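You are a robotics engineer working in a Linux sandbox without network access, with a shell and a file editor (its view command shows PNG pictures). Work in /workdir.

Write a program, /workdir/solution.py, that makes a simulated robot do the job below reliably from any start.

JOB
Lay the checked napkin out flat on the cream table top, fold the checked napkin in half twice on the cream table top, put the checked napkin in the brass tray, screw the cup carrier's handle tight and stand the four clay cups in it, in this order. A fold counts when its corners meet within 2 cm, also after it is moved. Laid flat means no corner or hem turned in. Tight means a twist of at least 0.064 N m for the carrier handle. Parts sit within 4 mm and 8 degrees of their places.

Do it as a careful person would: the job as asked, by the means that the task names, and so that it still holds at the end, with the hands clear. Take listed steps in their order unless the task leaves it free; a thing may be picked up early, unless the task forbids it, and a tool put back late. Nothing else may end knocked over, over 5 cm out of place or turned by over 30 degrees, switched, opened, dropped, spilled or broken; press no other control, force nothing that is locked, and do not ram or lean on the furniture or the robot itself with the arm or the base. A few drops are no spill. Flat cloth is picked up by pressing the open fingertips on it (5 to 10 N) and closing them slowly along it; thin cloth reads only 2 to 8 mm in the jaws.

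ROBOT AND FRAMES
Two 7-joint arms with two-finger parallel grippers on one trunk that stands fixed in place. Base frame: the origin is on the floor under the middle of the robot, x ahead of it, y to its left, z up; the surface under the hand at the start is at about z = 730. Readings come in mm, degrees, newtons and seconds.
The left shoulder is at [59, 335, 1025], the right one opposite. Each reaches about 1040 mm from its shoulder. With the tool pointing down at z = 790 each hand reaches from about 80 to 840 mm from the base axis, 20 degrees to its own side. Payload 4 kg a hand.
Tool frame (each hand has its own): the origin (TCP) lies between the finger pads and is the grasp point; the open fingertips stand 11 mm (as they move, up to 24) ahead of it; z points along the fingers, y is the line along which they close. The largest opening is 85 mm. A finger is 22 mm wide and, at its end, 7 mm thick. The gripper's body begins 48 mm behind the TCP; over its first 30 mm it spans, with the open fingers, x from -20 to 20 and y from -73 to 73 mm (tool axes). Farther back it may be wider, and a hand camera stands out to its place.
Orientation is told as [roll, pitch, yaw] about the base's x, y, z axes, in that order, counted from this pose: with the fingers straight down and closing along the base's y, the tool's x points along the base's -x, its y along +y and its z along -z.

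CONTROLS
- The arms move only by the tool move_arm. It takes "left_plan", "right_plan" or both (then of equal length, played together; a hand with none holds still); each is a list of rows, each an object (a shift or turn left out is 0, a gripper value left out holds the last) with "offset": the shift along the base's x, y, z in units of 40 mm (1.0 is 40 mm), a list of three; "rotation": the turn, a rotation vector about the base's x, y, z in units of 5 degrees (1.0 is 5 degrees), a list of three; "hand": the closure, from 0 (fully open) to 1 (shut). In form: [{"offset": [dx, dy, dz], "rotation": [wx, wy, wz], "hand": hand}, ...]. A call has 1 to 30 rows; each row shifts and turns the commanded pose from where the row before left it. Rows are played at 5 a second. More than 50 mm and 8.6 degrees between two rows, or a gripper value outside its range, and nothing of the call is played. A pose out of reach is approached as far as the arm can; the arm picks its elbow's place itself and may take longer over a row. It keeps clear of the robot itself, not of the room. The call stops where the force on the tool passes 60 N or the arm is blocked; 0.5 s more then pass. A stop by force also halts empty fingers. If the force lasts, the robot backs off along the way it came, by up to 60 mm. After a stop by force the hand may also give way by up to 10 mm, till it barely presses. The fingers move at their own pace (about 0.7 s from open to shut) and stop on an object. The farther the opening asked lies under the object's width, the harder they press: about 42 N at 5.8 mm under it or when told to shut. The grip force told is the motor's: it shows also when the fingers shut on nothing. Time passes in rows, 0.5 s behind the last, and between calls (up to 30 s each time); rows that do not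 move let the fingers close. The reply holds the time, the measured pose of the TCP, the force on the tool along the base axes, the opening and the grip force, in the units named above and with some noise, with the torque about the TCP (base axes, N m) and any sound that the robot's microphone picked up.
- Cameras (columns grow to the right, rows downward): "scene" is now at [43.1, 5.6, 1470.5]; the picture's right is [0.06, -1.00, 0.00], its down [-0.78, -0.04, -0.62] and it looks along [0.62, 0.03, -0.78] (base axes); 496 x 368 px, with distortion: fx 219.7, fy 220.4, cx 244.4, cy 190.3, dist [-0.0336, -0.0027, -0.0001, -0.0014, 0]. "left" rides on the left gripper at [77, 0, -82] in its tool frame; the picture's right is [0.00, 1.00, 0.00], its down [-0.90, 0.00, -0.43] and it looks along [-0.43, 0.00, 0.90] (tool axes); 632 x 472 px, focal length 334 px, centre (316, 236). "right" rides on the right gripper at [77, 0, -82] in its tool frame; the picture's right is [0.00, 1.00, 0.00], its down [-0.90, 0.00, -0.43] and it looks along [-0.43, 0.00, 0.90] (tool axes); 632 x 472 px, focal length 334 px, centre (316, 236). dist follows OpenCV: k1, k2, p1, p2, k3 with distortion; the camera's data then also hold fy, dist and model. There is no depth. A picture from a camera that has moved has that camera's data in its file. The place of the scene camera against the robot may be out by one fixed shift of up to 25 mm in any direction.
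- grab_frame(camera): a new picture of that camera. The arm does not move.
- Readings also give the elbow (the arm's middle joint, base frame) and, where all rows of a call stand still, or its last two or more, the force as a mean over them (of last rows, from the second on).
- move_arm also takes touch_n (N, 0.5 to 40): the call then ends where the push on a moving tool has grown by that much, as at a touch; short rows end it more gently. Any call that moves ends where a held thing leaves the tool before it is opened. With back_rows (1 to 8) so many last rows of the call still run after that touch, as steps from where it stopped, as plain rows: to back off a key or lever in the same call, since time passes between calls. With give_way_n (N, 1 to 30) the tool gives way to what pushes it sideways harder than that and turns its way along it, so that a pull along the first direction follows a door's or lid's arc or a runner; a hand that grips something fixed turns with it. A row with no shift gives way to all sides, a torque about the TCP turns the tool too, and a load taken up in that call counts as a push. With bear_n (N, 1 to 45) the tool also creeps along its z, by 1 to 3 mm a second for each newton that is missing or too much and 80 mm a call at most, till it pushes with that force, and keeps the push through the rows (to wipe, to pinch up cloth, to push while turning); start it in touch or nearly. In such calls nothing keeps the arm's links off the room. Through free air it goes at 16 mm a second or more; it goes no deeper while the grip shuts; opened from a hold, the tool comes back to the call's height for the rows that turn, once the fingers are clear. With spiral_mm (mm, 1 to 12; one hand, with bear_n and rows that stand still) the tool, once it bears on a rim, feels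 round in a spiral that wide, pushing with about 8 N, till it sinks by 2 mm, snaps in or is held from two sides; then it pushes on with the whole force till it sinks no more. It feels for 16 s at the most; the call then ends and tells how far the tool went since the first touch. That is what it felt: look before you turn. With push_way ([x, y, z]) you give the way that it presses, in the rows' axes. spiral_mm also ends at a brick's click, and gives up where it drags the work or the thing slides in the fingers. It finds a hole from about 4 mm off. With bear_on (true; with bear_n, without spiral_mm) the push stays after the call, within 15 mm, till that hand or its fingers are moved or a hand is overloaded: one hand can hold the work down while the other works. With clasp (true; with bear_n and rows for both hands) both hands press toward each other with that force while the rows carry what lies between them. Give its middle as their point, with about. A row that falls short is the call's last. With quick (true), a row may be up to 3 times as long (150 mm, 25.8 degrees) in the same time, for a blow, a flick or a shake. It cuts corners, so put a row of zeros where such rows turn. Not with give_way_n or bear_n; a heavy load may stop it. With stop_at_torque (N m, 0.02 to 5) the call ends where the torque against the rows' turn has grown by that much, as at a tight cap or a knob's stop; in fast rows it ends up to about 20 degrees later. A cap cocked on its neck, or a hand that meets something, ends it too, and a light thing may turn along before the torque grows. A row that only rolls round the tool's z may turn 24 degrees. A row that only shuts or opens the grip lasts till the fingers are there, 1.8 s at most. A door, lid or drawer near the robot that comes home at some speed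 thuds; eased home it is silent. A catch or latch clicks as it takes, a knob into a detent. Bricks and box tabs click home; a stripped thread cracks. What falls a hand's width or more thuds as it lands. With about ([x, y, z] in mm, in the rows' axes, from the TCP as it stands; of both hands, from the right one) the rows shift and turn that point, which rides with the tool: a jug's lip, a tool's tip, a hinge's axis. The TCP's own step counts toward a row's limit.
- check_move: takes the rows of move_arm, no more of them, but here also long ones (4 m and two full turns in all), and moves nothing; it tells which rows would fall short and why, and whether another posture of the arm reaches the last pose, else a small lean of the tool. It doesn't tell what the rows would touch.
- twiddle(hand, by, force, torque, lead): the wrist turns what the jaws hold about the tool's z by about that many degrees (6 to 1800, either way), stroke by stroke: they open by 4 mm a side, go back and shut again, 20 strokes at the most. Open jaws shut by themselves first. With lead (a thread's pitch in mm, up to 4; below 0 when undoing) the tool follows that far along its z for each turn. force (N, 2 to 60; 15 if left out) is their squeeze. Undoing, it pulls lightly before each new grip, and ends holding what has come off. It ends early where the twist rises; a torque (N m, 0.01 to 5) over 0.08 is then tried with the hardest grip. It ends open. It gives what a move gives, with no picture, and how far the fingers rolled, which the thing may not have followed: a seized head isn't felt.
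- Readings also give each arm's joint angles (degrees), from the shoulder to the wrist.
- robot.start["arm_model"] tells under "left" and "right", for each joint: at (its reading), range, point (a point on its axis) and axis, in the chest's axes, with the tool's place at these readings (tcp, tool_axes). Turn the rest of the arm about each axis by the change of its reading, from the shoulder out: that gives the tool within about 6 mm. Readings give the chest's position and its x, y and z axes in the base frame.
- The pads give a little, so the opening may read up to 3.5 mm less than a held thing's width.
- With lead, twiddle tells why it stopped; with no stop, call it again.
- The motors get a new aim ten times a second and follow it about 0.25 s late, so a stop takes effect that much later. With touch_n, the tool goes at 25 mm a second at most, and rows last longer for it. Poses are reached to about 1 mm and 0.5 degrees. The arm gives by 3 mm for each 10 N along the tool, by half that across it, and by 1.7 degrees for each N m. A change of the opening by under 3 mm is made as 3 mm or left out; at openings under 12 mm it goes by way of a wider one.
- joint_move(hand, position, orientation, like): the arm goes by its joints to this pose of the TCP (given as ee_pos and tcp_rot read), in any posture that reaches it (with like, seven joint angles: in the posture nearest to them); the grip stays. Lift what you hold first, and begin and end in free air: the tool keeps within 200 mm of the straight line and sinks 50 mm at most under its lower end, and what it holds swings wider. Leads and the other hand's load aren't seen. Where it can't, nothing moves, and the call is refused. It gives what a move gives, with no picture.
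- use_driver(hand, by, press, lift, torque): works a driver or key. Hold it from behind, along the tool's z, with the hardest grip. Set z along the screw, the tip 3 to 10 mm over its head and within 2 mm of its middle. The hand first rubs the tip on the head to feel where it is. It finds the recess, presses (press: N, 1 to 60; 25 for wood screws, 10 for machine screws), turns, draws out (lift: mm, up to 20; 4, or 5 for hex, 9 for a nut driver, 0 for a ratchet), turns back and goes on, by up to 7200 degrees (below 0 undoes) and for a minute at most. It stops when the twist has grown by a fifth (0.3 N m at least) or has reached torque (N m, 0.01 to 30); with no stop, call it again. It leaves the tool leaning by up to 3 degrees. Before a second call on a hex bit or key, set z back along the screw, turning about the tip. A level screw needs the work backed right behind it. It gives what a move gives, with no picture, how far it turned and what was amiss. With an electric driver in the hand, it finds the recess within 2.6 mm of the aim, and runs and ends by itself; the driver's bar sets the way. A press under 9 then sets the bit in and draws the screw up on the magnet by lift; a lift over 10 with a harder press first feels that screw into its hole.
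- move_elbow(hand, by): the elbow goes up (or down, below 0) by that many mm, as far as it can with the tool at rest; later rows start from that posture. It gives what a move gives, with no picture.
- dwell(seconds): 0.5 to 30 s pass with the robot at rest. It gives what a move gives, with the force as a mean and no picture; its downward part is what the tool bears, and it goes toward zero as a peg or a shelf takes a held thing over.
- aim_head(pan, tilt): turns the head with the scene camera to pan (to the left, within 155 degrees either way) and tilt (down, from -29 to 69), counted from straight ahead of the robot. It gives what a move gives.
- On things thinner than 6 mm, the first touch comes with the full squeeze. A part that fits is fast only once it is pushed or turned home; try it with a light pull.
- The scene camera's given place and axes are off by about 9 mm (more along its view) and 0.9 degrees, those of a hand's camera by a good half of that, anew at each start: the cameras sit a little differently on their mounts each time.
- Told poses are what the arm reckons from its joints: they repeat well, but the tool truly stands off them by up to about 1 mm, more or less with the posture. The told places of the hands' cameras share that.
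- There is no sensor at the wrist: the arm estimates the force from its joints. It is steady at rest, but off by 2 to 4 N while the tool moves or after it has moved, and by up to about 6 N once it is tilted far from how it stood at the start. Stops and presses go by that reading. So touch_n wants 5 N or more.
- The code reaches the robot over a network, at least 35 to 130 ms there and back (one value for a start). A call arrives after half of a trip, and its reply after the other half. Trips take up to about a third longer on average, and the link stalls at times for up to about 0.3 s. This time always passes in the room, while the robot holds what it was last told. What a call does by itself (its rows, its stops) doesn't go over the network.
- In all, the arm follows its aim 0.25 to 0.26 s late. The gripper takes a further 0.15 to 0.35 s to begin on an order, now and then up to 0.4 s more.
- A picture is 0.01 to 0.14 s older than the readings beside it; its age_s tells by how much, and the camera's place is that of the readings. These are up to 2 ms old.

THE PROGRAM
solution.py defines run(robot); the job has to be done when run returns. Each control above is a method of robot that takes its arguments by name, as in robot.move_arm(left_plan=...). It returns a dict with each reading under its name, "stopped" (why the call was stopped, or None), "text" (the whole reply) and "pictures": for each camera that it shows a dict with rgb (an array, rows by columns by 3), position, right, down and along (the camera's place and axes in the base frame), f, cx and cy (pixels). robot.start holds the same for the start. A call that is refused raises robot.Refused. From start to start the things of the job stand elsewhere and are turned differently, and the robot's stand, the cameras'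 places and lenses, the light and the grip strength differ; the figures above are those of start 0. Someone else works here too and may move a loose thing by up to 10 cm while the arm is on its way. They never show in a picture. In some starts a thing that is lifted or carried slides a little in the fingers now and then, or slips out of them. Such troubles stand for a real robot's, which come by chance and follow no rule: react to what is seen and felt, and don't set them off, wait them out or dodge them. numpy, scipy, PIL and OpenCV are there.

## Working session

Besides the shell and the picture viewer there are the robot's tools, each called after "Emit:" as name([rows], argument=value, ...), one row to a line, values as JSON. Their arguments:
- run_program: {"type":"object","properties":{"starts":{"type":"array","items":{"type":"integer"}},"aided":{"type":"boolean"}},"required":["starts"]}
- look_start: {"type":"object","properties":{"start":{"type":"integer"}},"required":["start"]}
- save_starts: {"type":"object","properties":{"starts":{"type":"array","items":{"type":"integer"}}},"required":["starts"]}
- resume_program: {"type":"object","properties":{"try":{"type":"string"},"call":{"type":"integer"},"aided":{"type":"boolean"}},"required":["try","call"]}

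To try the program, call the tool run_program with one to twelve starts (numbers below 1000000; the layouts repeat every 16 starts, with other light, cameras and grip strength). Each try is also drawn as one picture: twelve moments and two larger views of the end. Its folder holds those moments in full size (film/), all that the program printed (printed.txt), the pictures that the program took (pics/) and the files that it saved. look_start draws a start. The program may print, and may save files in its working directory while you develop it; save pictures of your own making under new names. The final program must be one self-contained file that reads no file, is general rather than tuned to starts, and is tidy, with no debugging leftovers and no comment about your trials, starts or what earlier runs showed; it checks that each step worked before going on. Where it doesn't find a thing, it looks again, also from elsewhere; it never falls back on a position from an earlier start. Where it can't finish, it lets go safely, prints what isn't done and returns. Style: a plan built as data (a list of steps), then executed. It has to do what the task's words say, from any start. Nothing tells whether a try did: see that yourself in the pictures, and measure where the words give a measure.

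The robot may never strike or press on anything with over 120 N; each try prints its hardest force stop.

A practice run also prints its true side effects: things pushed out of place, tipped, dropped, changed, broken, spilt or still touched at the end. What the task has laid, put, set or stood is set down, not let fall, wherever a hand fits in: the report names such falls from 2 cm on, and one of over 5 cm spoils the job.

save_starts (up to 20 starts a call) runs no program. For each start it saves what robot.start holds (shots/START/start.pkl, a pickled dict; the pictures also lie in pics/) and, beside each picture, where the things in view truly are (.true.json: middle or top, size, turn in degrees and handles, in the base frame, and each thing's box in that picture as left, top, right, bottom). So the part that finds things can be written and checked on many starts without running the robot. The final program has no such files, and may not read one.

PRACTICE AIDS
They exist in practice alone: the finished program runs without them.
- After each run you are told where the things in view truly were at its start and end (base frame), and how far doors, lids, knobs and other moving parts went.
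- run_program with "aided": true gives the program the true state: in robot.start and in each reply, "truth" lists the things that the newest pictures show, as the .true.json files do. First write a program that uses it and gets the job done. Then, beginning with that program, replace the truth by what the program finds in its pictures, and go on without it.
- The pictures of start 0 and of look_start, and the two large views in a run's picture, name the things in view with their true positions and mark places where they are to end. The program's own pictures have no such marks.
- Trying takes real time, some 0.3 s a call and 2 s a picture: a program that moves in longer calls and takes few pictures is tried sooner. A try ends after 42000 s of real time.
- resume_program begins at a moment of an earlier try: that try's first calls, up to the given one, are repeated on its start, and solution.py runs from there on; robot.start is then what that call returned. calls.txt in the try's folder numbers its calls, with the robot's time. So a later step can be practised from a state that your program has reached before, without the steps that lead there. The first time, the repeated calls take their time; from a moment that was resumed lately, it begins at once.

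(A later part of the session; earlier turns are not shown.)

```bash
cd /workdir; cat src/cloth.py
```

```text
from cell import *

# --- The napkin ---
CORNER_DEPTH, CORNER_OPENING, HEM_SPAN, BUNDLE_SPAN = 17.0, 30.0, 295.0, 330.0
FOLD_OPENING, OFF_MIDDLE = 32.0, 7.0
PRESS_CREEP = 1.0       # a hand that presses on the table gives way outward
PINCH_FORCE, SMOOTH_FORCE, FIRM_GRIP = 7.0, 4.0, 24.0
LEAST_CLOTH, STIFF_RIDGE, MOST_CLOTH = 0.5, 5.0, 16.0
AWAY, TOWARD = 1, -1
# Ways to lay a hem: where it ends (x from the table's middle), and the path as (mm before the end, height, speed).
HEM_LAYS = {AWAY: (35, [(380, 350, 240), (380, 170, 200), (120, 60, 200), (0, 5, 140)]),
            TOWARD: (-277, [(430, 350, 240), (430, 325, 100), (260, 250, 200), (60, 60, 200), (0, 4, 120)])}


@dataclass(frozen=True)
class Hold:
    """Two hands on one cloth: how far apart they are, and their yaws counted from the line right to left."""
    span: float
    yaws: tuple

    def poses(self, middle, line=90.0, width=None):
        return {side: reachable(side, Pose(middle + sign * self.span / 2 * heading(line), line + yaw, width=width))
                for side, sign, yaw in zip((LEFT, RIGHT), (1, -1), self.yaws)}

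    def path(self, end, lead, points, line=90.0):
        return [Leg(self.poses(end - back * lead + height * UP, line), speed) for back, height, speed in points]


def lane(cell):
    """The y of the napkin's middle at which it keeps clear of what stands on the left."""
    limits = [cell.table[1] - 115, cell.handle[1] - 255, cell.carrier[0][1] - 310] + [cup[1] - 230 for cup in cell.cups]
    return max(min(limits), cell.table[1] - 220)


def see_napkin(cell, near=None, height=490):
    """Finds the napkin, at first looking from that high over the point or over the napkin's lane."""
    def whole(look):
        napkin = find_napkin(look, cell.table, near[2] + 2)
        return napkin if napkin and napkin.whole else None

    near = at_height([cell.table[0] - 100, lane(cell)], TABLE_Z) if near is None else near
    cell.napkin = cell.search("the napkin", whole, RIGHT, near, height, {LEFT: cell.resting(LEFT)})
    cell.note_standing(cell.last_look)
    return cell.napkin


def pinch(cell, poses, height=3.0, aim=None):
    """Pinches the napkin with these hands, if it still lies where it was seen last. If there is an aim,
    each hand first looks from close by, and aim(side, look) tells where its fingertips go."""
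    def over(mm):
        return {side: pose.but(tip=at_height(pose.tip, TABLE_Z + mm)) for side, pose in poses.items()}

    rig, before = cell.rig, cell.last_look
    cell.travel({side: reachable(side, pose) for side, pose in over(60).items()})
    for side in (RIGHT, LEFT) if aim else (RIGHT,):
        if has_moved("red", before, cell.look(side), over(1)[side].tip):
            raise Trouble("the napkin has been moved")
        if aim:
            poses = {**poses, side: poses[side].but(tip=aim(side, cell.last_look))}
    rig.reach(Leg(over(20), speed=140), Leg(over(height), speed=140))
    rig.call("move_arm", bear_n=PINCH_FORCE, **{f"{side}_plan": [{}] * 4 for side in poses})
    rig.call("move_arm", **{f"{side}_plan": [{"hand": 1.0}] for side in poses})
    firm_up(rig)
    if not holds(rig):
        raise Trouble("the napkin is not in both hands")
    return poses


def firm_up(rig):
    """Jaws that stopped on the cloth before it gave way hold it weakly, so they ease off and shut again."""
    for _ in range(3):
        weak = [side for side in (LEFT, RIGHT) if LEAST_CLOTH < rig.width(side) < STIFF_RIDGE
                and rig.reading[f"{side}_grasp_force"] < FIRM_GRIP]
        if weak:
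            rig.call("move_arm", **{f"{side}_plan": [{"hand": closure(rig.width(side) + 3.5)}, {"hand": 1.0}] for side in weak})


def has_cloth(rig, side):
    return LEAST_CLOTH < rig.width(side) < MOST_CLOTH


def holds(rig):
    return has_cloth(rig, LEFT) and has_cloth(rig, RIGHT)


def corner_grips(cell, side, corner, turn):
    """The poses to pinch the corner if the hand is to turn by that much afterwards, each after its worth."""
    grips = []
    for flip, slant, lean in product((0, 180), (0, 25, -25), (0, 12, -12, 24, -24)):
        yaw = azimuth(corner.inward) + flip + slant
        with suppress(Trouble):
            pose = reachable(side, Pose(corner.tip + CORNER_DEPTH * corner.inward, yaw, lean * heading(yaw), CORNER_OPENING),
                             heading(yaw))
            roll = (yaw - arm_azimuth(side, pose)) % 360
            room = min(cell.clearance(pose, CORNER_OPENING), 12)
            if room > 2 and 15 < roll < 345 and 30 < roll + turn < 330:
                grips.append(((room - 12) / 6 - abs(slant) / 100 - abs(lean) / 100 - abs(roll + turn - 180) / 600, pose))
    return grips


def choose_corners(cell, napkin, last_lead, shunned):
    """The poses to pinch the two corners that look most like the ends of a hem, and the way to lay that hem."""
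    choices = []
    for left, right in permutations(napkin.corners(), 2):
        turn = wrap(90 - azimuth(left.tip - right.tip))
        outward = (left.tip + right.tip) / 2 - napkin.middle
        lead = AWAY if outward @ np.cross(left.tip - right.tip, UP) > 0 else TOWARD
        worth = pair_score(left, right) + (0.7 * (lead != last_lead) if napkin.spread < 0.85
                                           else 0.5 * (lead == AWAY) + 2 * (abs(turn) < 45))
        worth -= 0.7 * sum(apart(corner.tip, spot) < 40 for corner in (left, right) for spot in shunned) ** 2
        if apart(left.tip, right.tip) > 170 and abs(turn) < 100:
            choices.append((worth, left, right, lead, turn))
    best, chosen = -np.inf, None
    for worth, left, right, lead, turn in sorted(choices, key=lambda choice: -choice[0]):
        if worth < best:
            break
        for first, second in product(corner_grips(cell, LEFT, left, turn), corner_grips(cell, RIGHT, right, turn)):
            poses = {LEFT: first[1], RIGHT: second[1]}
            if worth + first[0] + second[0] > best and hands_apart(poses) > 30:
                best, chosen = worth + first[0] + second[0], (poses, lead)
    if not chosen:
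        raise Trouble("no two corners of the napkin can be taken")
    return chosen


def lay_hem(cell, poses, lead):
    """Lifts the pinched corners, draws the cloth taut between them and lays it down behind them."""
    rig = cell.rig
    between = poses[LEFT].tip - poses[RIGHT].tip
    hold = Hold(np.linalg.norm(between) - 15, tuple(poses[side].yaw - azimuth(between) for side in (LEFT, RIGHT)))
    x, points = HEM_LAYS[lead]
    end = at_height([cell.table[0] + x, lane(cell)], TABLE_Z)
    lifted = at_height([cell.table[0] - 170, lane(cell)], TABLE_Z + 340)
    middle = poses[RIGHT].tip + between / 2
    rig.reach(Leg(hold.poses(middle + [-20, -25, 150], azimuth(between)), speed=200), Leg(hold.poses(lifted)))
    if hold.span < HEM_SPAN - 15:
        wide = replace(hold, span=BUNDLE_SPAN if cell.napkin.spread < 0.3 else HEM_SPAN)
        taut = rig.move(Leg(wide.poses(lifted), speed=18), touch_n=5)
        hold = replace(hold, span=apart(rig.pose(LEFT).tip, rig.pose(RIGHT).tip) - 8) if taut else wide
    elif hold.span < HEM_SPAN + 15:
        hold = replace(hold, span=HEM_SPAN)
    if not holds(rig):
        raise Trouble("the napkin has slipped out of a hand")
    rig.reach(*hold.path(end, lead * heading(0), points))
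    rig.call("move_arm", bear_n=SMOOTH_FORCE, **{
        f"{side}_plan": [{}, {}, {"offset": [0, sign * 7 / 40, 0], "hand": closure(CORNER_OPENING)}, {}, {}]
        for side, sign in ((LEFT, 1), (RIGHT, -1))})
    rig.reach(Leg({side: rig.pose(side).shifted(50 * UP) for side in (LEFT, RIGHT)}))


def is_flat(napkin):
    return (napkin.spread > 0.935 and side_lengths(napkin.quadrangle()).min() > NAPKIN_SIDE - 17
            and napkin.blunt().max() < 9)


def put_down(cell, side):
    """Lets go with the other hand, and lays out what hangs from this one."""
    rig, other = cell.rig, RIGHT if side == LEFT else LEFT
    if rig.pose(side).tip[2] > TABLE_Z + 40:
        spot = at_height([cell.table[0], lane(cell) + (100 if side == LEFT else -60)], TABLE_Z + 10)
        rig.move(Leg({other: rig.pose(other).but(width=30)}, rows=4))
        rig.move(Leg({other: cell.resting(other), side: reachable(side, Pose(spot + [-250, 0, 250], 180))}),
                 Leg({side: reachable(side, Pose(spot, 180))}, speed=180))


def drop_hold(cell):
    """Lets go of the napkin, low over the table."""
    for side in (LEFT, RIGHT):
        if has_cloth(cell.rig, side):
            put_down(cell, side)
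    cell.rig.move(Leg({side: cell.rig.pose(side).but(width=32) for side in (LEFT, RIGHT)}, rows=4))


def lay_flat(cell, lays=8):
    """Lays one hem after the other till the napkin is flat, and shuns the spots where that did not help."""
    lead, shunned = TOWARD, []
    napkin = see_napkin(cell)
    for _ in range(lays):
        if is_flat(napkin):
            return
        poses, way = choose_corners(cell, napkin, lead, shunned)
        try:
            pinch(cell, poses)
            lay_hem(cell, poses, way)
            lead, shunned = way, [cell.rig.pose(side).tip for side in poses]
        except Trouble as trouble:
            print(f"Taking the napkin again: {trouble}.")
            shunned += [pose.tip for side, pose in poses.items() if not has_cloth(cell.rig, side)]
            drop_hold(cell)
        before, napkin = napkin, see_napkin(cell)
        shunned = shunned if napkin.spread < before.spread + 0.1 else []
    if not is_flat(napkin):
        raise Trouble("the napkin does not lie flat")


def drape(cell, hold, end, lead, line, hang, drag, nudge):
    """Lifts the pinched line of the cloth till both sides hang, and lays it at the end with them trailing."""
    rig = cell.rig
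    left, right = rig.pose(LEFT).tip, rig.pose(RIGHT).tip
    rig.reach(Leg(hold.poses(at_height((left + right) / 2, TABLE_Z + 160), azimuth(left - right)), speed=200))
    if not holds(rig):
        raise Trouble("the napkin has slipped out of a hand")
    points = [(hang + drag, hang + 30, 240), (hang + drag, hang, 100), (0.75 * hang, 0.72 * hang, 200), (45, 30, 200), (0, 7, 110)]
    rig.reach(*hold.path(end, lead, points, line), Leg(hold.poses(end + 7 * UP, line, 22), rows=2),
              Leg(hold.poses(end + 7 * UP, line), rows=2), *hold.path(end, lead, [(-nudge, 8, 50), (-nudge - 3, 60, 240)], line))


def pinch_middle(cell, yaws, insets, allowances):
    """Pinches the line that halves the cloth between its near and far edge. Left and right, the fingers'
    middles stand so far inside the cloth's edges, and by the allowances beyond that line."""
    def aim(side, look):
        index, outward = (0, across) if side == LEFT else (1, -across)
        edge = find_edge(look, ends[index], outward)[0]
        middle = to_stripe(look, edge - 28 * outward - beyond * ahead, ahead, 9)
        return edge + (middle + allowances[index] - PRESS_CREEP) * ahead - insets[index] * outward

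    corners = cell.napkin.quadrangle()
    beyond = wider_margin(cell.last_look, corners) * STRIPE_OFF_MIDDLE
    ends = [cloth_middle(cell.last_look, corners, inset) for inset in (17, -17)]
    across = unit(ends[0] - ends[1])
    ahead = np.cross(across, UP)
    left, right = ends[0] + (17 - insets[0]) * across, ends[1] - (17 - insets[1]) * across
    poses = pinch(cell, Hold(apart(left, right), yaws).poses((left + right) / 2, azimuth(across), FOLD_OPENING), aim=aim)
    return Hold(apart(poses[LEFT].tip, poses[RIGHT].tip) - 1, yaws)


def is_folded(napkin, folds):
    """Whether the outline is that of the napkin after so many folds."""
    sides = side_lengths(napkin.box())[:2] - np.array([2 / folds, 1]) * NAPKIN_SIDE / 2
    return np.abs(sides).max() < 20 and napkin.spread > 0.85 / 2 ** folds


def check_fold(cell, folds, near, height):
    if not is_folded(see_napkin(cell, near, height), folds):
        raise Trouble("its edges do not meet")
    cell.folds = folds


def fold_first(cell):
    """Lifts the middle line, turns it to point ahead and lays the doubled napkin toward the left,
    with a narrow margin of the lower layer left bare."""
    hold = pinch_middle(cell, (180, 180), (10, 10), (OFF_MIDDLE, OFF_MIDDLE))
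    end = at_height([cell.table[0] - 123, lane(cell) + 105], TABLE_Z)
    drape(cell, hold, end, heading(90), 0, 165, 70, 18)
    check_fold(cell, 1, end - [0, 83, 0], 490)


def fold_second(cell):
    """Lifts the strip's middle, by the crease and by both layers' hems, and lays it down away from the robot."""
    hold = pinch_middle(cell, (180, 0), (8, 9), (0, -8))
    end = at_height([cell.table[0] - 60, lane(cell) + 70], TABLE_Z)
    drape(cell, hold, end, heading(0), 90, 165, 70, 18)
    check_fold(cell, 2, end - [83, 0, 0], 340)


def fetch_tray(cell):
    """Draws the tray up to where both hands reach over it."""
    slide_tray(cell, cell.tray[0], lambda tray: (at_height([630, lane(cell) - 165], TABLE_Z), 0.0))


def put_in_tray(cell):
    """Carries the folded napkin by its crease."""
    _, right, left, _ = see_napkin(cell, cell.napkin.middle, 340).quadrangle()
    across = unit(left - right)
    hold, line = Hold(apart(left, right) - 28, (180, 0)), azimuth(across)
    poses = hold.poses((left + right) / 2 + across + 4 * heading(line + 90), line, 30)
    pinch(cell, {side: reachable(side, pose.but(lean=16 * heading(line + 90)), heading(line))
                 for side, pose in poses.items()}, 6)
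    middle, yaw = cell.tray
    drape(cell, hold, middle + 70 * heading(yaw) + TRAY_FLOOR * UP, heading(yaw), yaw + 90, 160, 70, 10)
    check_fold(cell, 2, middle + TRAY_FLOOR * UP, 340)
    cell.folded_away = True


def napkin_needs(cell):
    """The action that the napkin calls for as it lies now."""
    if cell.folds and is_folded(see_napkin(cell), cell.folds):
        return fold_second if cell.folds == 1 else fetch_tray
    cell.folds = 0
    return park_tray
```

Emit:
resume_program(try="058_start1", call=52, aided=true)

```text
start 1: the program ran to its end; ended at 145 s after 12 calls; force stops 0; side effects: none; picture: runs/064_start1/film.png
truly, at the start (base frame, mm): checked napkin middle [676.0, -50.0, 746.0], its own corners [[720.0, 58.0, 738.0], [650.0, -24.0, 730.0], [648.0, -169.0, 757.0], [760.0, -65.0, 732.0]], 19% lying open; cream table top top [670.0, 10.0, 730.0], turned -90.0 degrees; tea tray top [555.0, -289.0, 734.0], turned -81.0 degrees; cup carrier middle [465.0, 384.0, 753.0], turned 96.0 degrees; clay tea cup middle [615.0, 265.0, 762.0], turned -154.0 degrees; clay tea cup middle [611.0, 405.0, 762.0], turned 141.0 degrees; clay tea cup middle [710.0, 442.0, 762.0], turned -91.0 degrees; clay tea cup middle [715.0, 275.0, 762.0], turned -89.0 degrees; carrier handle middle [674.0, 161.0, 793.0], turned -57.0 degrees; brass tray middle [555.0, -289.0, 741.0], turned -81.0 degrees
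truly, at the end (base frame, mm): checked napkin middle [531.0, -8.0, 740.0], its own corners [[444.0, -81.0, 732.0], [466.0, -19.0, 731.0], [424.0, -32.0, 733.0], [467.0, -101.0, 731.0]], 29% lying open; cream table top top [670.0, 10.0, 730.0], turned -90.0 degrees; tea tray top [854.0, -335.0, 734.0], turned -90.0 degrees; cup carrier middle [465.0, 384.0, 753.0], turned 96.0 degrees; clay tea cup middle [615.0, 265.0, 762.0], turned -154.0 degrees; clay tea cup middle [611.0, 405.0, 762.0], turned 141.0 degrees; clay tea cup middle [710.0, 442.0, 762.0], turned -91.0 degrees; clay tea cup middle [715.0, 275.0, 762.0], turned -89.0 degrees; carrier handle middle [674.0, 161.0, 793.0], turned -57.0 degrees; carrier leaflet middle [863.0, 215.0, 863.0], turned -88.0 degrees
   aim l[0.1,-0.2] at[1.7,-1.3,2.8] r[-8.3,-1.5] at[2.0,1.3,2.0]
   pinch l[-125,-10] y271 l0  r[-122,-156] y91 l0  31.9:4.0,4,8/6.7,14,9 33.7:2.4,34,1/6.7,14,9
[12] nap 0.29 s[193,171,175,180] b[19,16,2,12] | 0.29
TROUBLE in fold_second its edges do not meet
```

```bash
cd /workdir; ls runs/064_start1 runs/064_start1/*/ | head -60; python3 tools/folds.py 064_start1; cat src/devjob.py src/devrun.py; cat tools/close.py tools/shots.py
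```

```text
runs/064_start1:
calls.txt
film
film.png
mounts.pkl
pics
printed.txt
shots
solution.py
state.pkl
states

runs/064_start1/film/:
00_98s.png
01_103s.png
02_103s.png
03_115s.png
04_115s.png
05_124s.png
06_124s.png
07_132s.png
08_132s.png
09_141s.png
10_141s.png
11_145s.png

runs/064_start1/pics/:
071_right.json
071_right.png
072_right.json
072_right.png
075_right.json
075_right.png
076_left.json
076_left.png
086_right.json
086_right.png

runs/064_start1/shots/:
001_right.pkl
003_right.pkl
004_left.pkl
012_right.pkl

runs/064_start1/states/:
012.pkl
064_start1:001 strip far [1, 0] [9, 16, 1] near [2, 3] [7, 13, 2]
"""Runs the plan with logging (aided)."""
from devcar import *
import job
def nap_after(n,c,*a,**k):
    d=c.rig; t=d.truth.get('checked napkin',[None])[0]; save(c)
    o=f"[{d.n}] nap {n.spread:.2f} s{r0(side_lengths(n.quadrangle()))} b{r0(n.blunt())}"
    if t:
        k=np.array(t['own_corners']); D=lambda i,j:round(np.linalg.norm(k[i]-k[j])); g=sorted(D(i,j) for i,j in combinations(range(4),2))
        if g[-1]<70: o+=f" | GAP {g[-1]} {[[i]+r0(k[i]-[*k.mean(0)[:2],730]) for i in np.argsort(k[:,2]).tolist()]}"
        elif g[1]<40:
            f=sorted(range(4),key=lambda i:-k[i,0]); up=lambda p:sorted(p,key=lambda i:k[i,2]); a,b=up(f[:2]),up(f[2:])
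            o+=f" | top-bot far{a}{r0(k[a[1]]-k[a[0]])} near{b}{r0(k[b[1]]-k[b[0]])} len {D(a[0],b[0])}/{D(a[1],b[1])}"
        elif t['lies_open']>.9: o+=f" | {t['lies_open']} diag {D(0,2)}/{D(1,3)} {r0(k-c.table)}"
        else: o+=f" | {t['lies_open']}"
    log(o)
import devrun
devrun.NAP=nap_after
def logged(f):
    def g(c):
        f(c); save(c); log(f"[{c.rig.n}] t={c.rig.reading['time_s']:.0f} rt={time.time()-c.rig.t0:.0f} done {f.__name__}") if f.__name__ in LOUD else None
    return g
LOUD={'survey','lay_flat','fold_second','put_in_tray','set_handle','tighten','stand_cups'}
def go(c,first='calibrate',last='clear_hands',skip=()):
    names=[s.action.__name__ for s in job.PLAN]
    plan=[replace(s,tries=1 if s.action.__name__=='lay_flat' else min(s.tries,2) if 'fold' in s.aim else s.tries) for s in job.PLAN[:names.index(last)+1] if s.action.__name__ not in skip]
    job.lay_flat.__defaults__=(6,)
    W={s.action:logged(s.action) for s in plan}; begun=[False]
    def gate(f):
        def g(c):
            begun[0]|=f.__name__==first
            if begun[0]: W[f](c)
        return g
    G={f:gate(f) for f in W}
    job.execute(c,[replace(s,action=G[s.action],resume=s.resume and (lambda c,r=s.resume:G[r(c)])) for s in plan])
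    log('elbow room',round(c.wall()-c.rig.maxelbow))
"""Development wrapper: runs steps with logging; keeps the cell's state for resumed tries."""
import sys, traceback, copy, glob
from dev2 import *
import find, cell as cellmod, cloth
from cloth import *
def r0(a): return np.round(np.array(a,float)).astype(int).tolist()
def log(*a): print(*[str(x).replace(', ',',') for x in a],flush=True)
def wrapf(mod,name,after=None,before=None):
    f=getattr(mod,name)
    def g(*a,**k):
        if before: before(*a,**k)
        try: r=f(*a,**k)
        except Trouble:
            if after and getattr(after,'always',0): after(None,*a,**k)
            raise
        if after: after(r,*a,**k)
        return r
    setattr(mod,name,g)
def save(c):
    st={k:v for k,v in c.__dict__.items() if k not in('rig',)}
    pickle.dump({k:v for k,v in st.items() if k not in('last_look','napkin')},open('state.pkl','wb')); pickle.dump((c.mounts,c.rig.truth),open('mounts.pkl','wb'))
    os.makedirs('states',exist_ok=True); pickle.dump({k:v for k,v in st.items() if k not in('last_look','napkin')},open(f'states/{c.rig.n:03d}.pkl','wb'))
def nap_after(n,c,*a,**k):
    d=c.rig; t=d.truth.get('checked napkin',[None])[0]; save(c)
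    log(f"[{d.n}] t={d.reading['time_s']:.0f} rt={time.time()-d.t0:.0f} nap {n.spread:.2f} sides{r0(side_lengths(n.quadrangle()))} blunt{r0(n.blunt())}",
        f"box{r0(side_lengths(n.box())[:2])}",t and f"| {t['lies_open']} {r0(np.array(t['own_corners'])-c.table)} gaps{sorted(r0([np.linalg.norm(np.subtract(a,b)) for a,b in combinations(t['own_corners'],2)]))}")
def pinch_after(r,c,poses,*a,**k):
    d=c.rig
    if r and k.get('aim'): log('   aim',*[f"{s[0]}{np.round(r[s].tip-poses[s].tip,1)[:2].tolist()} at{np.round(d.pose(s).tip-r[s].tip,1).tolist()}" for s in r])
    pass; log('   pinch',*[f"{s[0]}{r0(p.tip[:2]-c.table[:2])} y{p.yaw%360:.0f} l{np.linalg.norm(p.lean):.0f} " for s,p in poses.items()],*d.grips[-4:]); d.grips=[]
pinch_after.always=1
NAP=nap_after
wrapf(cloth,'see_napkin',lambda *a,**k:NAP(*a,**k)); wrapf(cloth,'pinch',pinch_after)
def lay_after(r,c,poses,lead): log('   laid',lead,round(apart(c.rig.pose(LEFT).tip,c.rig.pose(RIGHT).tip)-14),f'rt{time.time()-c.rig.t0:.0f}')
wrapf(cloth,'lay_hem',lay_after)
def start(robot,state=None):
    c=Cell(DevRig(robot))
    if state: c.__dict__.update(pickle.load(open('/workdir/runs/'+state,'rb')))
    return c
def steps(c,*fs):
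    for f in fs:
        try: f(c)
        except Trouble as e: log('TROUBLE in',f.__name__,e); return False
        except Exception: traceback.print_exc(file=sys.stdout); return False
        save(c); log(f"[{c.rig.n}] t={c.rig.reading['time_s']:.0f} rt={time.time()-c.rig.t0:.0f} done {f.__name__}")
    return True
import sys,glob,pickle,cv2,numpy as np
sys.path.insert(0,'/workdir/src')
from find import *
# usage: close.py cols half scale state z run:n ...  rectified view round the fingertip (up = camera side), 10 mm ticks
cols,half,sc=int(sys.argv[1]),int(sys.argv[2]),float(sys.argv[3]); st=pickle.load(open('/workdir/runs/'+sys.argv[4],'rb')); z=float(sys.argv[5]); ims=[]
class R: pass
def load(f):
    s=pickle.load(open(f,'rb')); r=R(); r.start=s['reading']; rig=Rig(r); cam=s['cam']
    return Look(s['pic'],st['mounts'][cam],rig.pose(cam),rig.width(cam),st['tints'].get(cam)),rig.pose(cam),s
if __name__=='__main__':
  for a in sys.argv[6:]:
    run,_,ns=a.partition(':'); run=glob.glob(f'/workdir/runs/{run}*')[0]
    for n in ns.split(','):
        look,pose,s=load(glob.glob(f'{run}/shots/{int(n):03d}_*')[0])
        g=np.arange(-half,half,1/sc); P=at_height(pose.tip,z)+g[:,None,None]*heading(pose.yaw)+g[None,:,None]*heading(pose.yaw+90)
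        im=(255*(np.nan_to_num(sample(look.rgb,look.project(P)))/255)**.7).astype('u1')[...,::-1].copy()
        for t in range(-half//10*10,half,10):
            p=int((t+half)*sc); cv2.line(im,(0,p),(12,p),(255,0,0),1); cv2.putText(im,str(-t),(14,p+4),0,.4,(255,0,0),1); cv2.line(im,(p,0),(p,12 if t else 40),(255,0,0),1)
        cv2.putText(im,f"{run.split('/')[-1][:3]}:{n} {np.round(pose.tip,1)}",(50,28),0,.45,(0,255,255),1); ims.append(im)
  while len(ims)%cols: ims.append(ims[0]*0)
  cv2.imwrite('/workdir/viz/a.png',np.vstack([np.hstack(ims[i:i+cols]) for i in range(0,len(ims),cols)]))
import sys,glob,pickle,cv2,numpy as np
# usage: shots.py cols width [crop=x0,y0,x1,y1] run:n,n ...
cols,w=int(sys.argv[1]),int(sys.argv[2]); ims=[]; crop=None
for a in sys.argv[3:]:
    if a.startswith('crop='): crop=[int(v) for v in a[5:].split(',')]; continue
    run,_,ns=a.partition(':'); run=glob.glob(f'/workdir/runs/{run}*')[0]
    for f in ([glob.glob(f'{run}/shots/{int(n):03d}_*')[0] for n in ns.split(',')] if ns else sorted(glob.glob(run+'/shots/*'))):
        im=pickle.load(open(f,'rb'))['pic']['rgb'][...,::-1]
        if crop: im=im[crop[1]:crop[3],crop[0]:crop[2]]
        h=int(w*im.shape[0]/im.shape[1]) if not ims else ims[0].shape[0]
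        im=cv2.resize((255*(im/255)**.8).astype('u1'),(w,h),interpolation=cv2.INTER_CUBIC if w>im.shape[1] else cv2.INTER_AREA)
        cv2.putText(im,run.split('/')[-1][:3]+' '+f.split('/')[-1][:-4],(4,14),0,.45,(0,255,255),1); ims.append(im)
while len(ims)%cols: ims.append(ims[0]*0)
cv2.imwrite('/workdir/viz/a.png',np.vstack([np.hstack(ims[i:i+cols]) for i in range(0,len(ims),cols)]))
```

View /workdir/runs/064_start1/film.png

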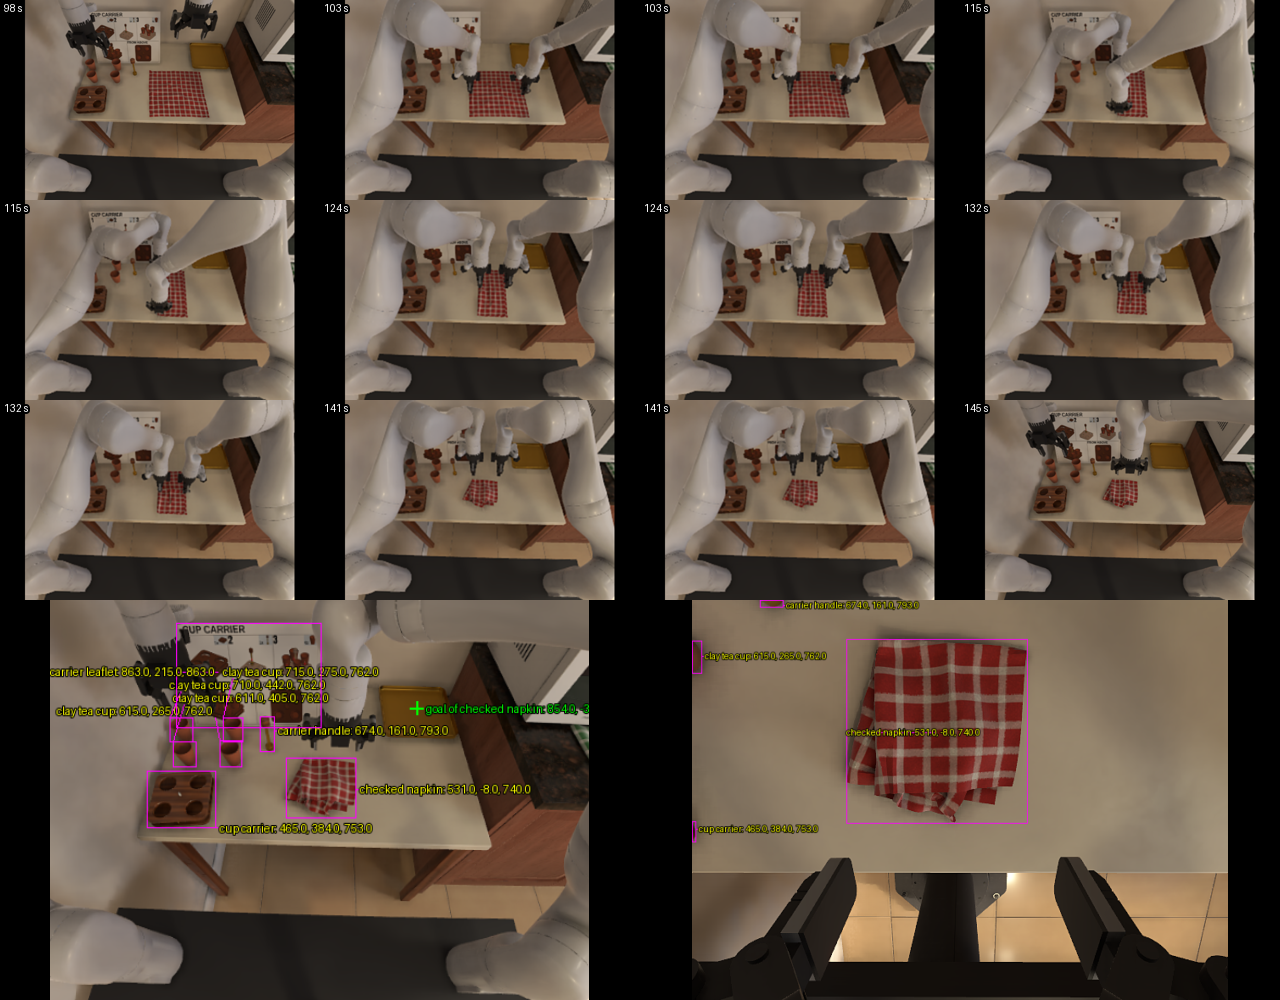

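```bash
cd /workdir; cat tools/folds.py; python3 tools/folds.py $(ls runs | awk -F_ '$1>=27' | tr '\n' ' ') 2>&1 | cut -c1-220
```

```text
import sys,glob,pickle,numpy as np
from itertools import combinations
# prints napkin truth (flat / strip / packet) for each saved shot where it changes
for run in sys.argv[1:]:
  for d in sorted(glob.glob(f'/workdir/runs/{run}*')):
    last=None
    for f in sorted(glob.glob(d+'/shots/*.pkl')):
        s=pickle.load(open(f,'rb')); t=[t for t in s.get('truth') or [] if 'napkin' in t['name']]
        if not t: continue
        k=np.array(t[0]['own_corners']); 
        if k[:,2].max()>765 or (last is not None and np.abs(k-last).max()<2.5): continue
        last=k; D=lambda i,j:round(np.linalg.norm(k[i]-k[j])); g=sorted(D(i,j) for i,j in combinations(range(4),2)); r=lambda a:np.round(a).astype(int).tolist()
        tag=d.split('/')[-1]+':'+f.split('/')[-1][:3]
        if g[-1]<70: print(tag,'PACKET',g[-1],*[f"{i}:{r(k[i]-[*k.mean(0)[:2],730])}".replace(' ','') for i in np.argsort(k[:,2])])
        elif g[1]<40 and g[2]>300:
            o=sorted(range(4),key=lambda i:-k[i,0]); up=lambda p:sorted(p,key=lambda i:k[i,2]); a,b=up(o[:2]),up(o[2:])
            print(tag,'strip far',a,r(k[a[1]]-k[a[0]]),'near',b,r(k[b[1]]-k[b[0]]))
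        elif t[0]['lies_open']>.92:
            c=k.mean(0); fl=int(np.argmax((k-c)@[1,1,0])); print(tag,'flat',t[0]['lies_open'],'far-left',fl,'s',round((D(fl,(fl+2)%4)-D((fl+1)%4,(fl+3)%4))*.707,1))
027_start4:037 flat 0.95 far-left 0 s 12.7
027_start4:047 flat 0.97 far-left 0 s 9.2
027_start4:056 strip far [1, 0] [5, -8, 6] near [2, 3] [10, -12, 2]
027_start4:064 PACKET 29 0:[8,-11,1] 1:[2,4,4] 2:[-10,11,4] 3:[0,-3,7]
027_start4:080 PACKET 28 0:[4,-12,5] 1:[2,2,8] 2:[-8,12,8] 3:[2,-2,10]
028_start5:037 flat 0.93 far-left 0 s 13.4
028_start5:047 flat 0.96 far-left 0 s 2.8
028_start5:057 strip far [1, 0] [6, 8, 8] near [2, 3] [10, -2, 4]
028_start5:066 PACKET 22 0:[2,-2,1] 1:[-4,4,5] 2:[-8,4,6] 3:[10,-6,8]
028_start5:083 PACKET 54 1:[-1,-2,7] 2:[2,-3,7] 0:[-21,21,9] 3:[19,-16,9]
029_start5:001 strip far [1, 0] [6, 8, 8] near [2, 3] [10, -2, 4]
029_start5:013 PACKET 22 0:[0,2,1] 1:[-6,4,5] 2:[-7,2,6] 3:[12,-8,8]
030_start5:001 strip far [1, 0] [6, 8, 8] near [2, 3] [10, -2, 4]
030_start5:005 strip far [1, 0] [5, 8, 6] near [2, 3] [10, -1, 4]
030_start5:013 PACKET 15 0:[-1,6,1] 1:[-3,2,4] 2:[-3,-2,4] 3:[7,-6,7]
031_start5:001 strip far [1, 0] [6, 8, 8] near [2, 3] [10, -2, 4]
032_start5:001 PACKET 15 0:[-1,6,1] 1:[-3,2,4] 2:[-3,-2,4] 3:[7,-6,7]
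032_start5:005 PACKET 24 0:[-8,9,1] 2:[0,-4,4] 1:[-2,1,5] 3:[10,-6,7]
032_start5:008 PACKET 24 0:[-7,9,1] 2:[-1,-4,4] 1:[-2,1,5] 3:[10,-6,8]
032_start5:014 PACKET 26 0:[-9,11,2] 2:[0,-6,3] 1:[-2,2,4] 3:[10,-7,6]
033_start5:001 PACKET 15 0:[-1,6,1] 1:[-3,2,4] 2:[-3,-2,4] 3:[7,-6,7]
033_start5:005 PACKET 16 0:[-3,4,1] 2:[-2,-2,5] 1:[-4,2,6] 3:[9,-5,7]
033_start5:008 PACKET 17 0:[-3,4,1] 1:[-4,2,5] 2:[-3,-2,5] 3:[9,-5,8]
033_start5:014 PACKET 24 0:[-9,4,3] 2:[1,-2,4] 3:[13,-4,7] 1:[-6,2,8]
034_start5:001 PACKET 15 0:[-1,6,1] 1:[-3,2,4] 2:[-3,-2,4] 3:[7,-6,7]
034_start5:005 PACKET 20 0:[-5,6,1] 2:[-2,-3,5] 1:[-3,2,6] 3:[10,-6,7]
034_start5:008 PACKET 20 0:[-5,7,1] 2:[-2,-3,4] 1:[-3,2,5] 3:[9,-6,8]
034_start5:014 PACKET 19 0:[-4,7,1] 1:[-2,2,5] 2:[-3,-3,5] 3:[9,-5,8]
041_start16:036 flat 0.94 far-left 0 s 15.6
041_start16:046 flat 0.96 far-left 0 s 9.2
041_start16:056 strip far [1, 0] [8, 9, 7] near [2, 3] [6, 7, 4]
042_start16:001 strip far [1, 0] [8, 9, 7] near [2, 3] [6, 7, 4]
042_start16:005 strip far [1, 0] [3, 5, 9] near [2, 3] [6, 6, 4]
042_start16:008 strip far [1, 0] [4, 6, 9] near [2, 3] [6, 6, 4]
042_start16:015 strip far [1, 0] [-3, 0, 10] near [2, 3] [2, 8, 4]
042_start16:022 strip far [1, 0] [-8, -3, 7] near [2, 3] [2, 7, 4]
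042_start16:029 strip far [1, 0] [-7, -3, 7] near [2, 3] [-2, 9, 3]
042_start16:036 strip far [1, 0] [-6, -1, 11] near [2, 3] [-1, 9, 3]
043_start16:001 flat 0.96 far-left 0 s 9.2
043_start16:022 strip far [1, 0] [-10, -6, 8] near [2, 3] [-7, 1, 6]
043_start16:031 PACKET 27 0:[6,-7,1] 1:[-12,13,3] 2:[7,-6,5] 3:[-2,0,10]
044_start16:001 PACKET 27 0:[6,-7,1] 1:[-12,13,3] 2:[7,-6,5] 3:[-2,0,10]
044_start16:006 PACKET 26 0:[-2,-2,1] 1:[0,7,1] 2:[2,-3,11] 3:[0,-2,25]
044_start16:008 PACKET 26 0:[5,-6,1] 1:[-10,12,1] 2:[8,-6,4] 3:[-2,0,9]
044_start16:013 PACKET 22 1:[6,8,1] 0:[-3,-2,4] 2:[0,-2,15] 3:[-3,-4,18]
044_start16:015 PACKET 20 0:[4,-4,1] 1:[-6,10,1] 2:[5,-4,9] 3:[-2,-2,10]
045_start16:001 strip far [1, 0] [8, 9, 7] near [2, 3] [6, 7, 4]
045_start16:006 strip far [1, 0] [0, 2, 3] near [2, 3] [7, 5, 4]
045_start16:017 PACKET 35 3:[-12,-1,1] 1:[-5,-6,4] 2:[21,11,4] 0:[-5,-4,9]
045_start16:020 PACKET 39 3:[-10,0,1] 1:[-11,-6,2] 2:[24,12,4] 0:[-2,-4,11]
046_start1:046 flat 0.93 far-left 3 s -5.7
046_start1:056 flat 0.96 far-left 2 s 13.4
046_start9:036 flat 0.94 far-left 0 s 21.2
046_start9:078 flat 0.95 far-left 3 s -29.0
047_start1:040 flat 0.95 far-left 0 s 12.7
047_start1:052 strip far [1, 0] [10, 1, 5] near [2, 3] [9, -4, 5]
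048_start16:001 strip far [1, 0] [8, 9, 7] near [2, 3] [6, 7, 4]
048_start16:012 PACKET 30 0:[-6,11,1] 2:[6,-14,2] 1:[-10,11,6] 3:[12,-9,8]
048_start16:029 PACKET 33 0:[-8,12,5] 2:[6,-13,7] 1:[-9,13,9] 3:[12,-12,13]
049_start16:001 strip far [1, 0] [8, 9, 7] near [2, 3] [6, 7, 4]
050_start16:001 strip far [1, 0] [8, 9, 7] near [2, 3] [6, 7, 4]
050_start16:007 strip far [1, 0] [4, 7, 7] near [2, 3] [6, 6, 4]
051_start16:001 strip far [1, 0] [8, 9, 7] near [2, 3] [6, 7, 4]
051_start16:006 strip far [1, 0] [7, 9, 8] near [2, 3] [6, 6, 4]
051_start16:008 strip far [1, 0] [6, 8, 7] near [2, 3] [5, 6, 4]
051_start16:010 strip far [1, 0] [6, 8, 7] near [2, 3] [6, 6, 4]
051_start16:017 PACKET 23 0:[12,-7,1] 1:[-6,6,1] 2:[-6,0,5] 3:[0,2,10]
052_start16:001 strip far [1, 0] [8, 9, 7] near [2, 3] [6, 7, 4]
052_start16:013 PACKET 22 0:[12,-8,1] 1:[-6,4,1] 2:[-7,0,5] 3:[0,2,11]
053_start16:001 strip far [1, 0] [8, 9, 7] near [2, 3] [6, 7, 4]
053_start16:011 PACKET 32 1:[10,4,7] 2:[-12,0,7] 0:[16,-5,15] 3:[-15,0,18]
053_start16:012 PACKET 32 1:[10,4,7] 2:[-12,0,8] 0:[16,-5,15] 3:[-14,1,19]
053_start16:014 PACKET 28 0:[17,-6,1] 1:[-3,4,1] 2:[-10,0,5] 3:[-5,3,11]
053_start16:018 PACKET 24 0:[14,-8,1] 1:[-5,4,1] 2:[-8,1,5] 3:[0,3,11]
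054_start16:001 strip far [1, 0] [8, 9, 7] near [2, 3] [6, 7, 4]
054_start16:009 PACKET 55 1:[-7,6,-25] 2:[-7,-12,-25] 3:[-6,-19,-17] 0:[19,25,5]
054_start16:012 PACKET 50 1:[-7,6,-10] 2:[-9,-10,-7] 3:[-1,-22,-1] 0:[16,26,1]
054_start16:016 PACKET 29 0:[0,11,0] 2:[-2,-6,4] 1:[-3,10,6] 3:[6,-16,10]
055_start16:001 strip far [1, 0] [8, 9, 7] near [2, 3] [6, 7, 4]
055_start16:011 PACKET 33 2:[-12,1,7] 0:[16,-3,8] 3:[-14,10,9] 1:[10,-9,14]
055_start16:012 PACKET 32 0:[16,-4,8] 2:[-12,2,8] 3:[-13,10,10] 1:[10,-8,14]
055_start16:014 PACKET 27 0:[12,-4,1] 1:[5,-7,5] 2:[-7,1,7] 3:[-9,11,8]
055_start16:018 PACKET 22 0:[2,-6,1] 1:[2,-9,5] 2:[-3,2,10] 3:[-2,12,12]
056_start1:001 flat 0.95 far-left 0 s 12.7
056_start1:012 strip far [1, 0] [6, 4, 4] near [2, 3] [6, 9, 2]
056_start1:023 PACKET 12 0:[1,1,1] 1:[-2,3,1] 2:[-3,-3,5] 3:[5,0,10]
056_start1:040 PACKET 14 0:[-1,-2,5] 1:[-2,0,7] 2:[-4,-2,12] 3:[6,2,16]
057_start130:039 flat 0.94 far-left 0 s 15.6
057_start130:051 flat 0.96 far-left 0 s 10.6
057_start130:062 strip far [1, 0] [-3, -1, 5] near [2, 3] [0, 13, 1]
057_start130:074 PACKET 52 2:[-8,17,1] 3:[8,25,4] 1:[13,-27,5] 0:[-13,-16,12]
057_start130:142 flat 0.96 far-left 0 s 4.9
057_start130:154 flat 0.95 far-left 0 s 4.2
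057_start130:166 strip far [1, 0] [-6, -4, 3] near [2, 3] [0, 14, 2]
057_start130:177 PACKET 23 0:[1,0,1] 1:[-3,4,4] 2:[4,-12,9] 3:[-3,8,14]
057_start130:194 PACKET 25 0:[-2,2,5] 1:[-8,9,5] 2:[4,-12,9] 3:[7,1,18]
057_start130:202 PACKET 25 0:[-2,2,5] 1:[-7,10,5] 2:[3,-13,9] 3:[7,1,18]
057_start139:039 flat 0.94 far-left 0 s 9.9
057_start139:048 flat 0.94 far-left 0 s 9.2
057_start139:060 flat 0.94 far-left 0 s 8.5
057_start139:069 flat 0.95 far-left 0 s 9.2
057_start139:077 flat 0.93 far-left 0 s 9.9
058_start1:001 flat 0.95 far-left 0 s 12.7
058_start1:012 strip far [1, 0] [9, 16, 1] near [2, 3] [7, 13, 2]
058_start1:023 PACKET 21 0:[-4,6,1] 1:[1,-8,1] 2:[1,-9,8] 3:[1,12,8]
059_start1:001 flat 0.95 far-left 0 s 12.7
059_start1:012 strip far [1, 0] [15, 9, 1] near [2, 3] [15, -3, 3]
060_start1:001 strip far [1, 0] [10, 1, 5] near [2, 3] [9, -4, 5]
061_start1:001 strip far [1, 0] [10, 1, 5] near [2, 3] [9, -4, 5]
062_start1:001 flat 0.95 far-left 0 s 12.7
062_start1:012 strip far [1, 0] [-3, -7, 5] near [2, 3] [-4, 16, 2]
063_start1:001 flat 0.95 far-left 0 s 12.7
064_start1:001 strip far [1, 0] [9, 16, 1] near [2, 3] [7, 13, 2]
```

```bash
cd /workdir; cat runs/063_start1/printed.txt | cut -c1-200; cat src/exp5.py; grep -n "6\.[0-9],[0-9]*,[0-9]*" runs/04[1-9]*/printed.txt runs/05*/printed.txt | cut -c1-230 | head -30
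```

```text
[4,9] u0 op27 aim[-0.8,-0.5] 6.0:1.9,25,8/1.6,34,6 L [-9,15] R [-11,11] rt40
[14,19] u-50.4 op44 aim[-0.1,-0.7] 18.1:1.9,34,12/7.2,11,12 L [-3,24] R [-13,19] rt102
[24,29] u50.4 op27 aim[-0.4,0.0] 30.1:1.9,7,8/1.6,34,7 L [-11,0] R [-10,0] rt173
[34,39] u-100.8 op44 aim[-0.6,0.0] 42.2:2.9,9,10/1.9,29,12 L [-1,23] R [-1,27] rt238
[44,49] u100.8 op38 aim[-0.1,-0.6] 55.3:1.9,28,10/1.9,13,7 L [-18,0] R [-18,3] rt303
[54,59] u-25.2 op38 aim[0.3,-0.6] 68.9:1.9,10,9/2.9,6,10 L [-3,14] R [-2,11] rt385
[64,69] u25.2 op27 aim[-1.3,-1.0] 80.6:1.6,34,8/7.7,9,7 L [1,3] R [1,0] rt468
[74,79] u-75.6 op44 aim[-0.8,-0.1] 92.7:2.4,33,11/3.5,8,12 L [1,22] R [0,21] rt573
[84,89] u75.6 op38 aim[0.4,-0.7] 4.8:2.4,7,9/1.9,31,8 L [-15,0] R [-16,0] rt685
from devjob import *
def rounds(c,trials,inset=10,force=7):
    rig=c.rig; c.napkin=find_napkin(c.look(RIGHT),c.table,732); q=c.napkin.quadrangle(); look0=c.last_look
    beyond=wider_margin(look0,q)*STRIPE_OFF_MIDDLE; ends=[cloth_middle(look0,q,i) for i in(17,-17)]
    across=unit(ends[0]-ends[1]); ahead=np.cross(across,UP)
    for u,op,dl,dr in trials:
        hold=Hold(apart(*ends)+34-2*inset,(180,0)); poses=hold.poses((ends[0]+ends[1])/2+u*ahead,azimuth(across),op)
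        over=lambda mm:{s:p.but(tip=at_height(p.tip,730+mm)) for s,p in poses.items()}
        c.travel(over(40),over=760)
        for s,out,d in((LEFT,across,dl),(RIGHT,-across,dr)):
            look=c.look(s); e=find_edge(look,poses[s].tip-7*out,out)[0]; k=round((u+beyond)/STRIPE_PERIOD)*STRIPE_PERIOD-beyond
            m=to_stripe(look,e-19*out+(k-u)*ahead,ahead,9); poses[s]=poses[s].but(tip=e+(m+d-1)*ahead-inset*out)
        n=rig.n; rig.reach(Leg(over(20),speed=140),Leg(over(3),speed=140)); rig.call('move_arm',bear_n=force,**{f'{s}_plan':[{}]*4 for s in poses})
        at=[round(float((rig.pose(s).tip-poses[s].tip)@ahead)+d-1,1) for s,d in((LEFT,dl),(RIGHT,dr))]; k0=rig.corners()
        rig.call('move_arm',**{f'{s}_plan':[{'hand':1.}] for s in poses}); c.look(LEFT); c.look(RIGHT); k=(rig.corners()-k0)@ahead
        log(f'[{n},{rig.n}] u{u} op{op} aim{at}',*rig.grips,'L',r0(k[[0,1]]),'R',r0(k[[3,2]]),f'rt{time.time()-rig.t0:.0f}'); rig.grips=[]
        rig.call('move_arm',bear_n=5,**{f'{s}_plan':[{},{'hand':closure(op)},{}] for s in poses}); rig.move(Leg(over(45)))
runs/047_start1/printed.txt:12:   pinch l[-122,-14] y270 l0  r[-122,-151] y90 l0  39.6:3.2,6,9/6.7,19,6 41.4:2.4,34,3/6.7,19,6
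runs/056_start1/printed.txt:2:   pinch l[-132,39] y270 l0  r[-131,-264] y270 l0  10.9:6.7,14,10/1.6,34,7
runs/057_start130/printed.txt:17:   pinch l[-123,-10] y270 l0  r[-125,-170] y90 l0  69.0:2.4,27,8/6.4,7,8
runs/057_start130/printed.txt:29:   pinch l[-96,-5] y187 l0  r[-265,-210] y258 l0  64.3:6.4,12,9/2.4,28,8
runs/057_start130/printed.txt:46:   pinch l[-124,-9] y268 l0  r[-129,-172] y88 l0  21.4:4.8,3,8/6.0,12,9 23.3:2.0,28,1/6.0,11,9
runs/059_start1/printed.txt:2:   pinch l[-132,37] y290 l0  r[-131,-262] y250 l0  11.6:6.4,10,9/1.9,34,9
```

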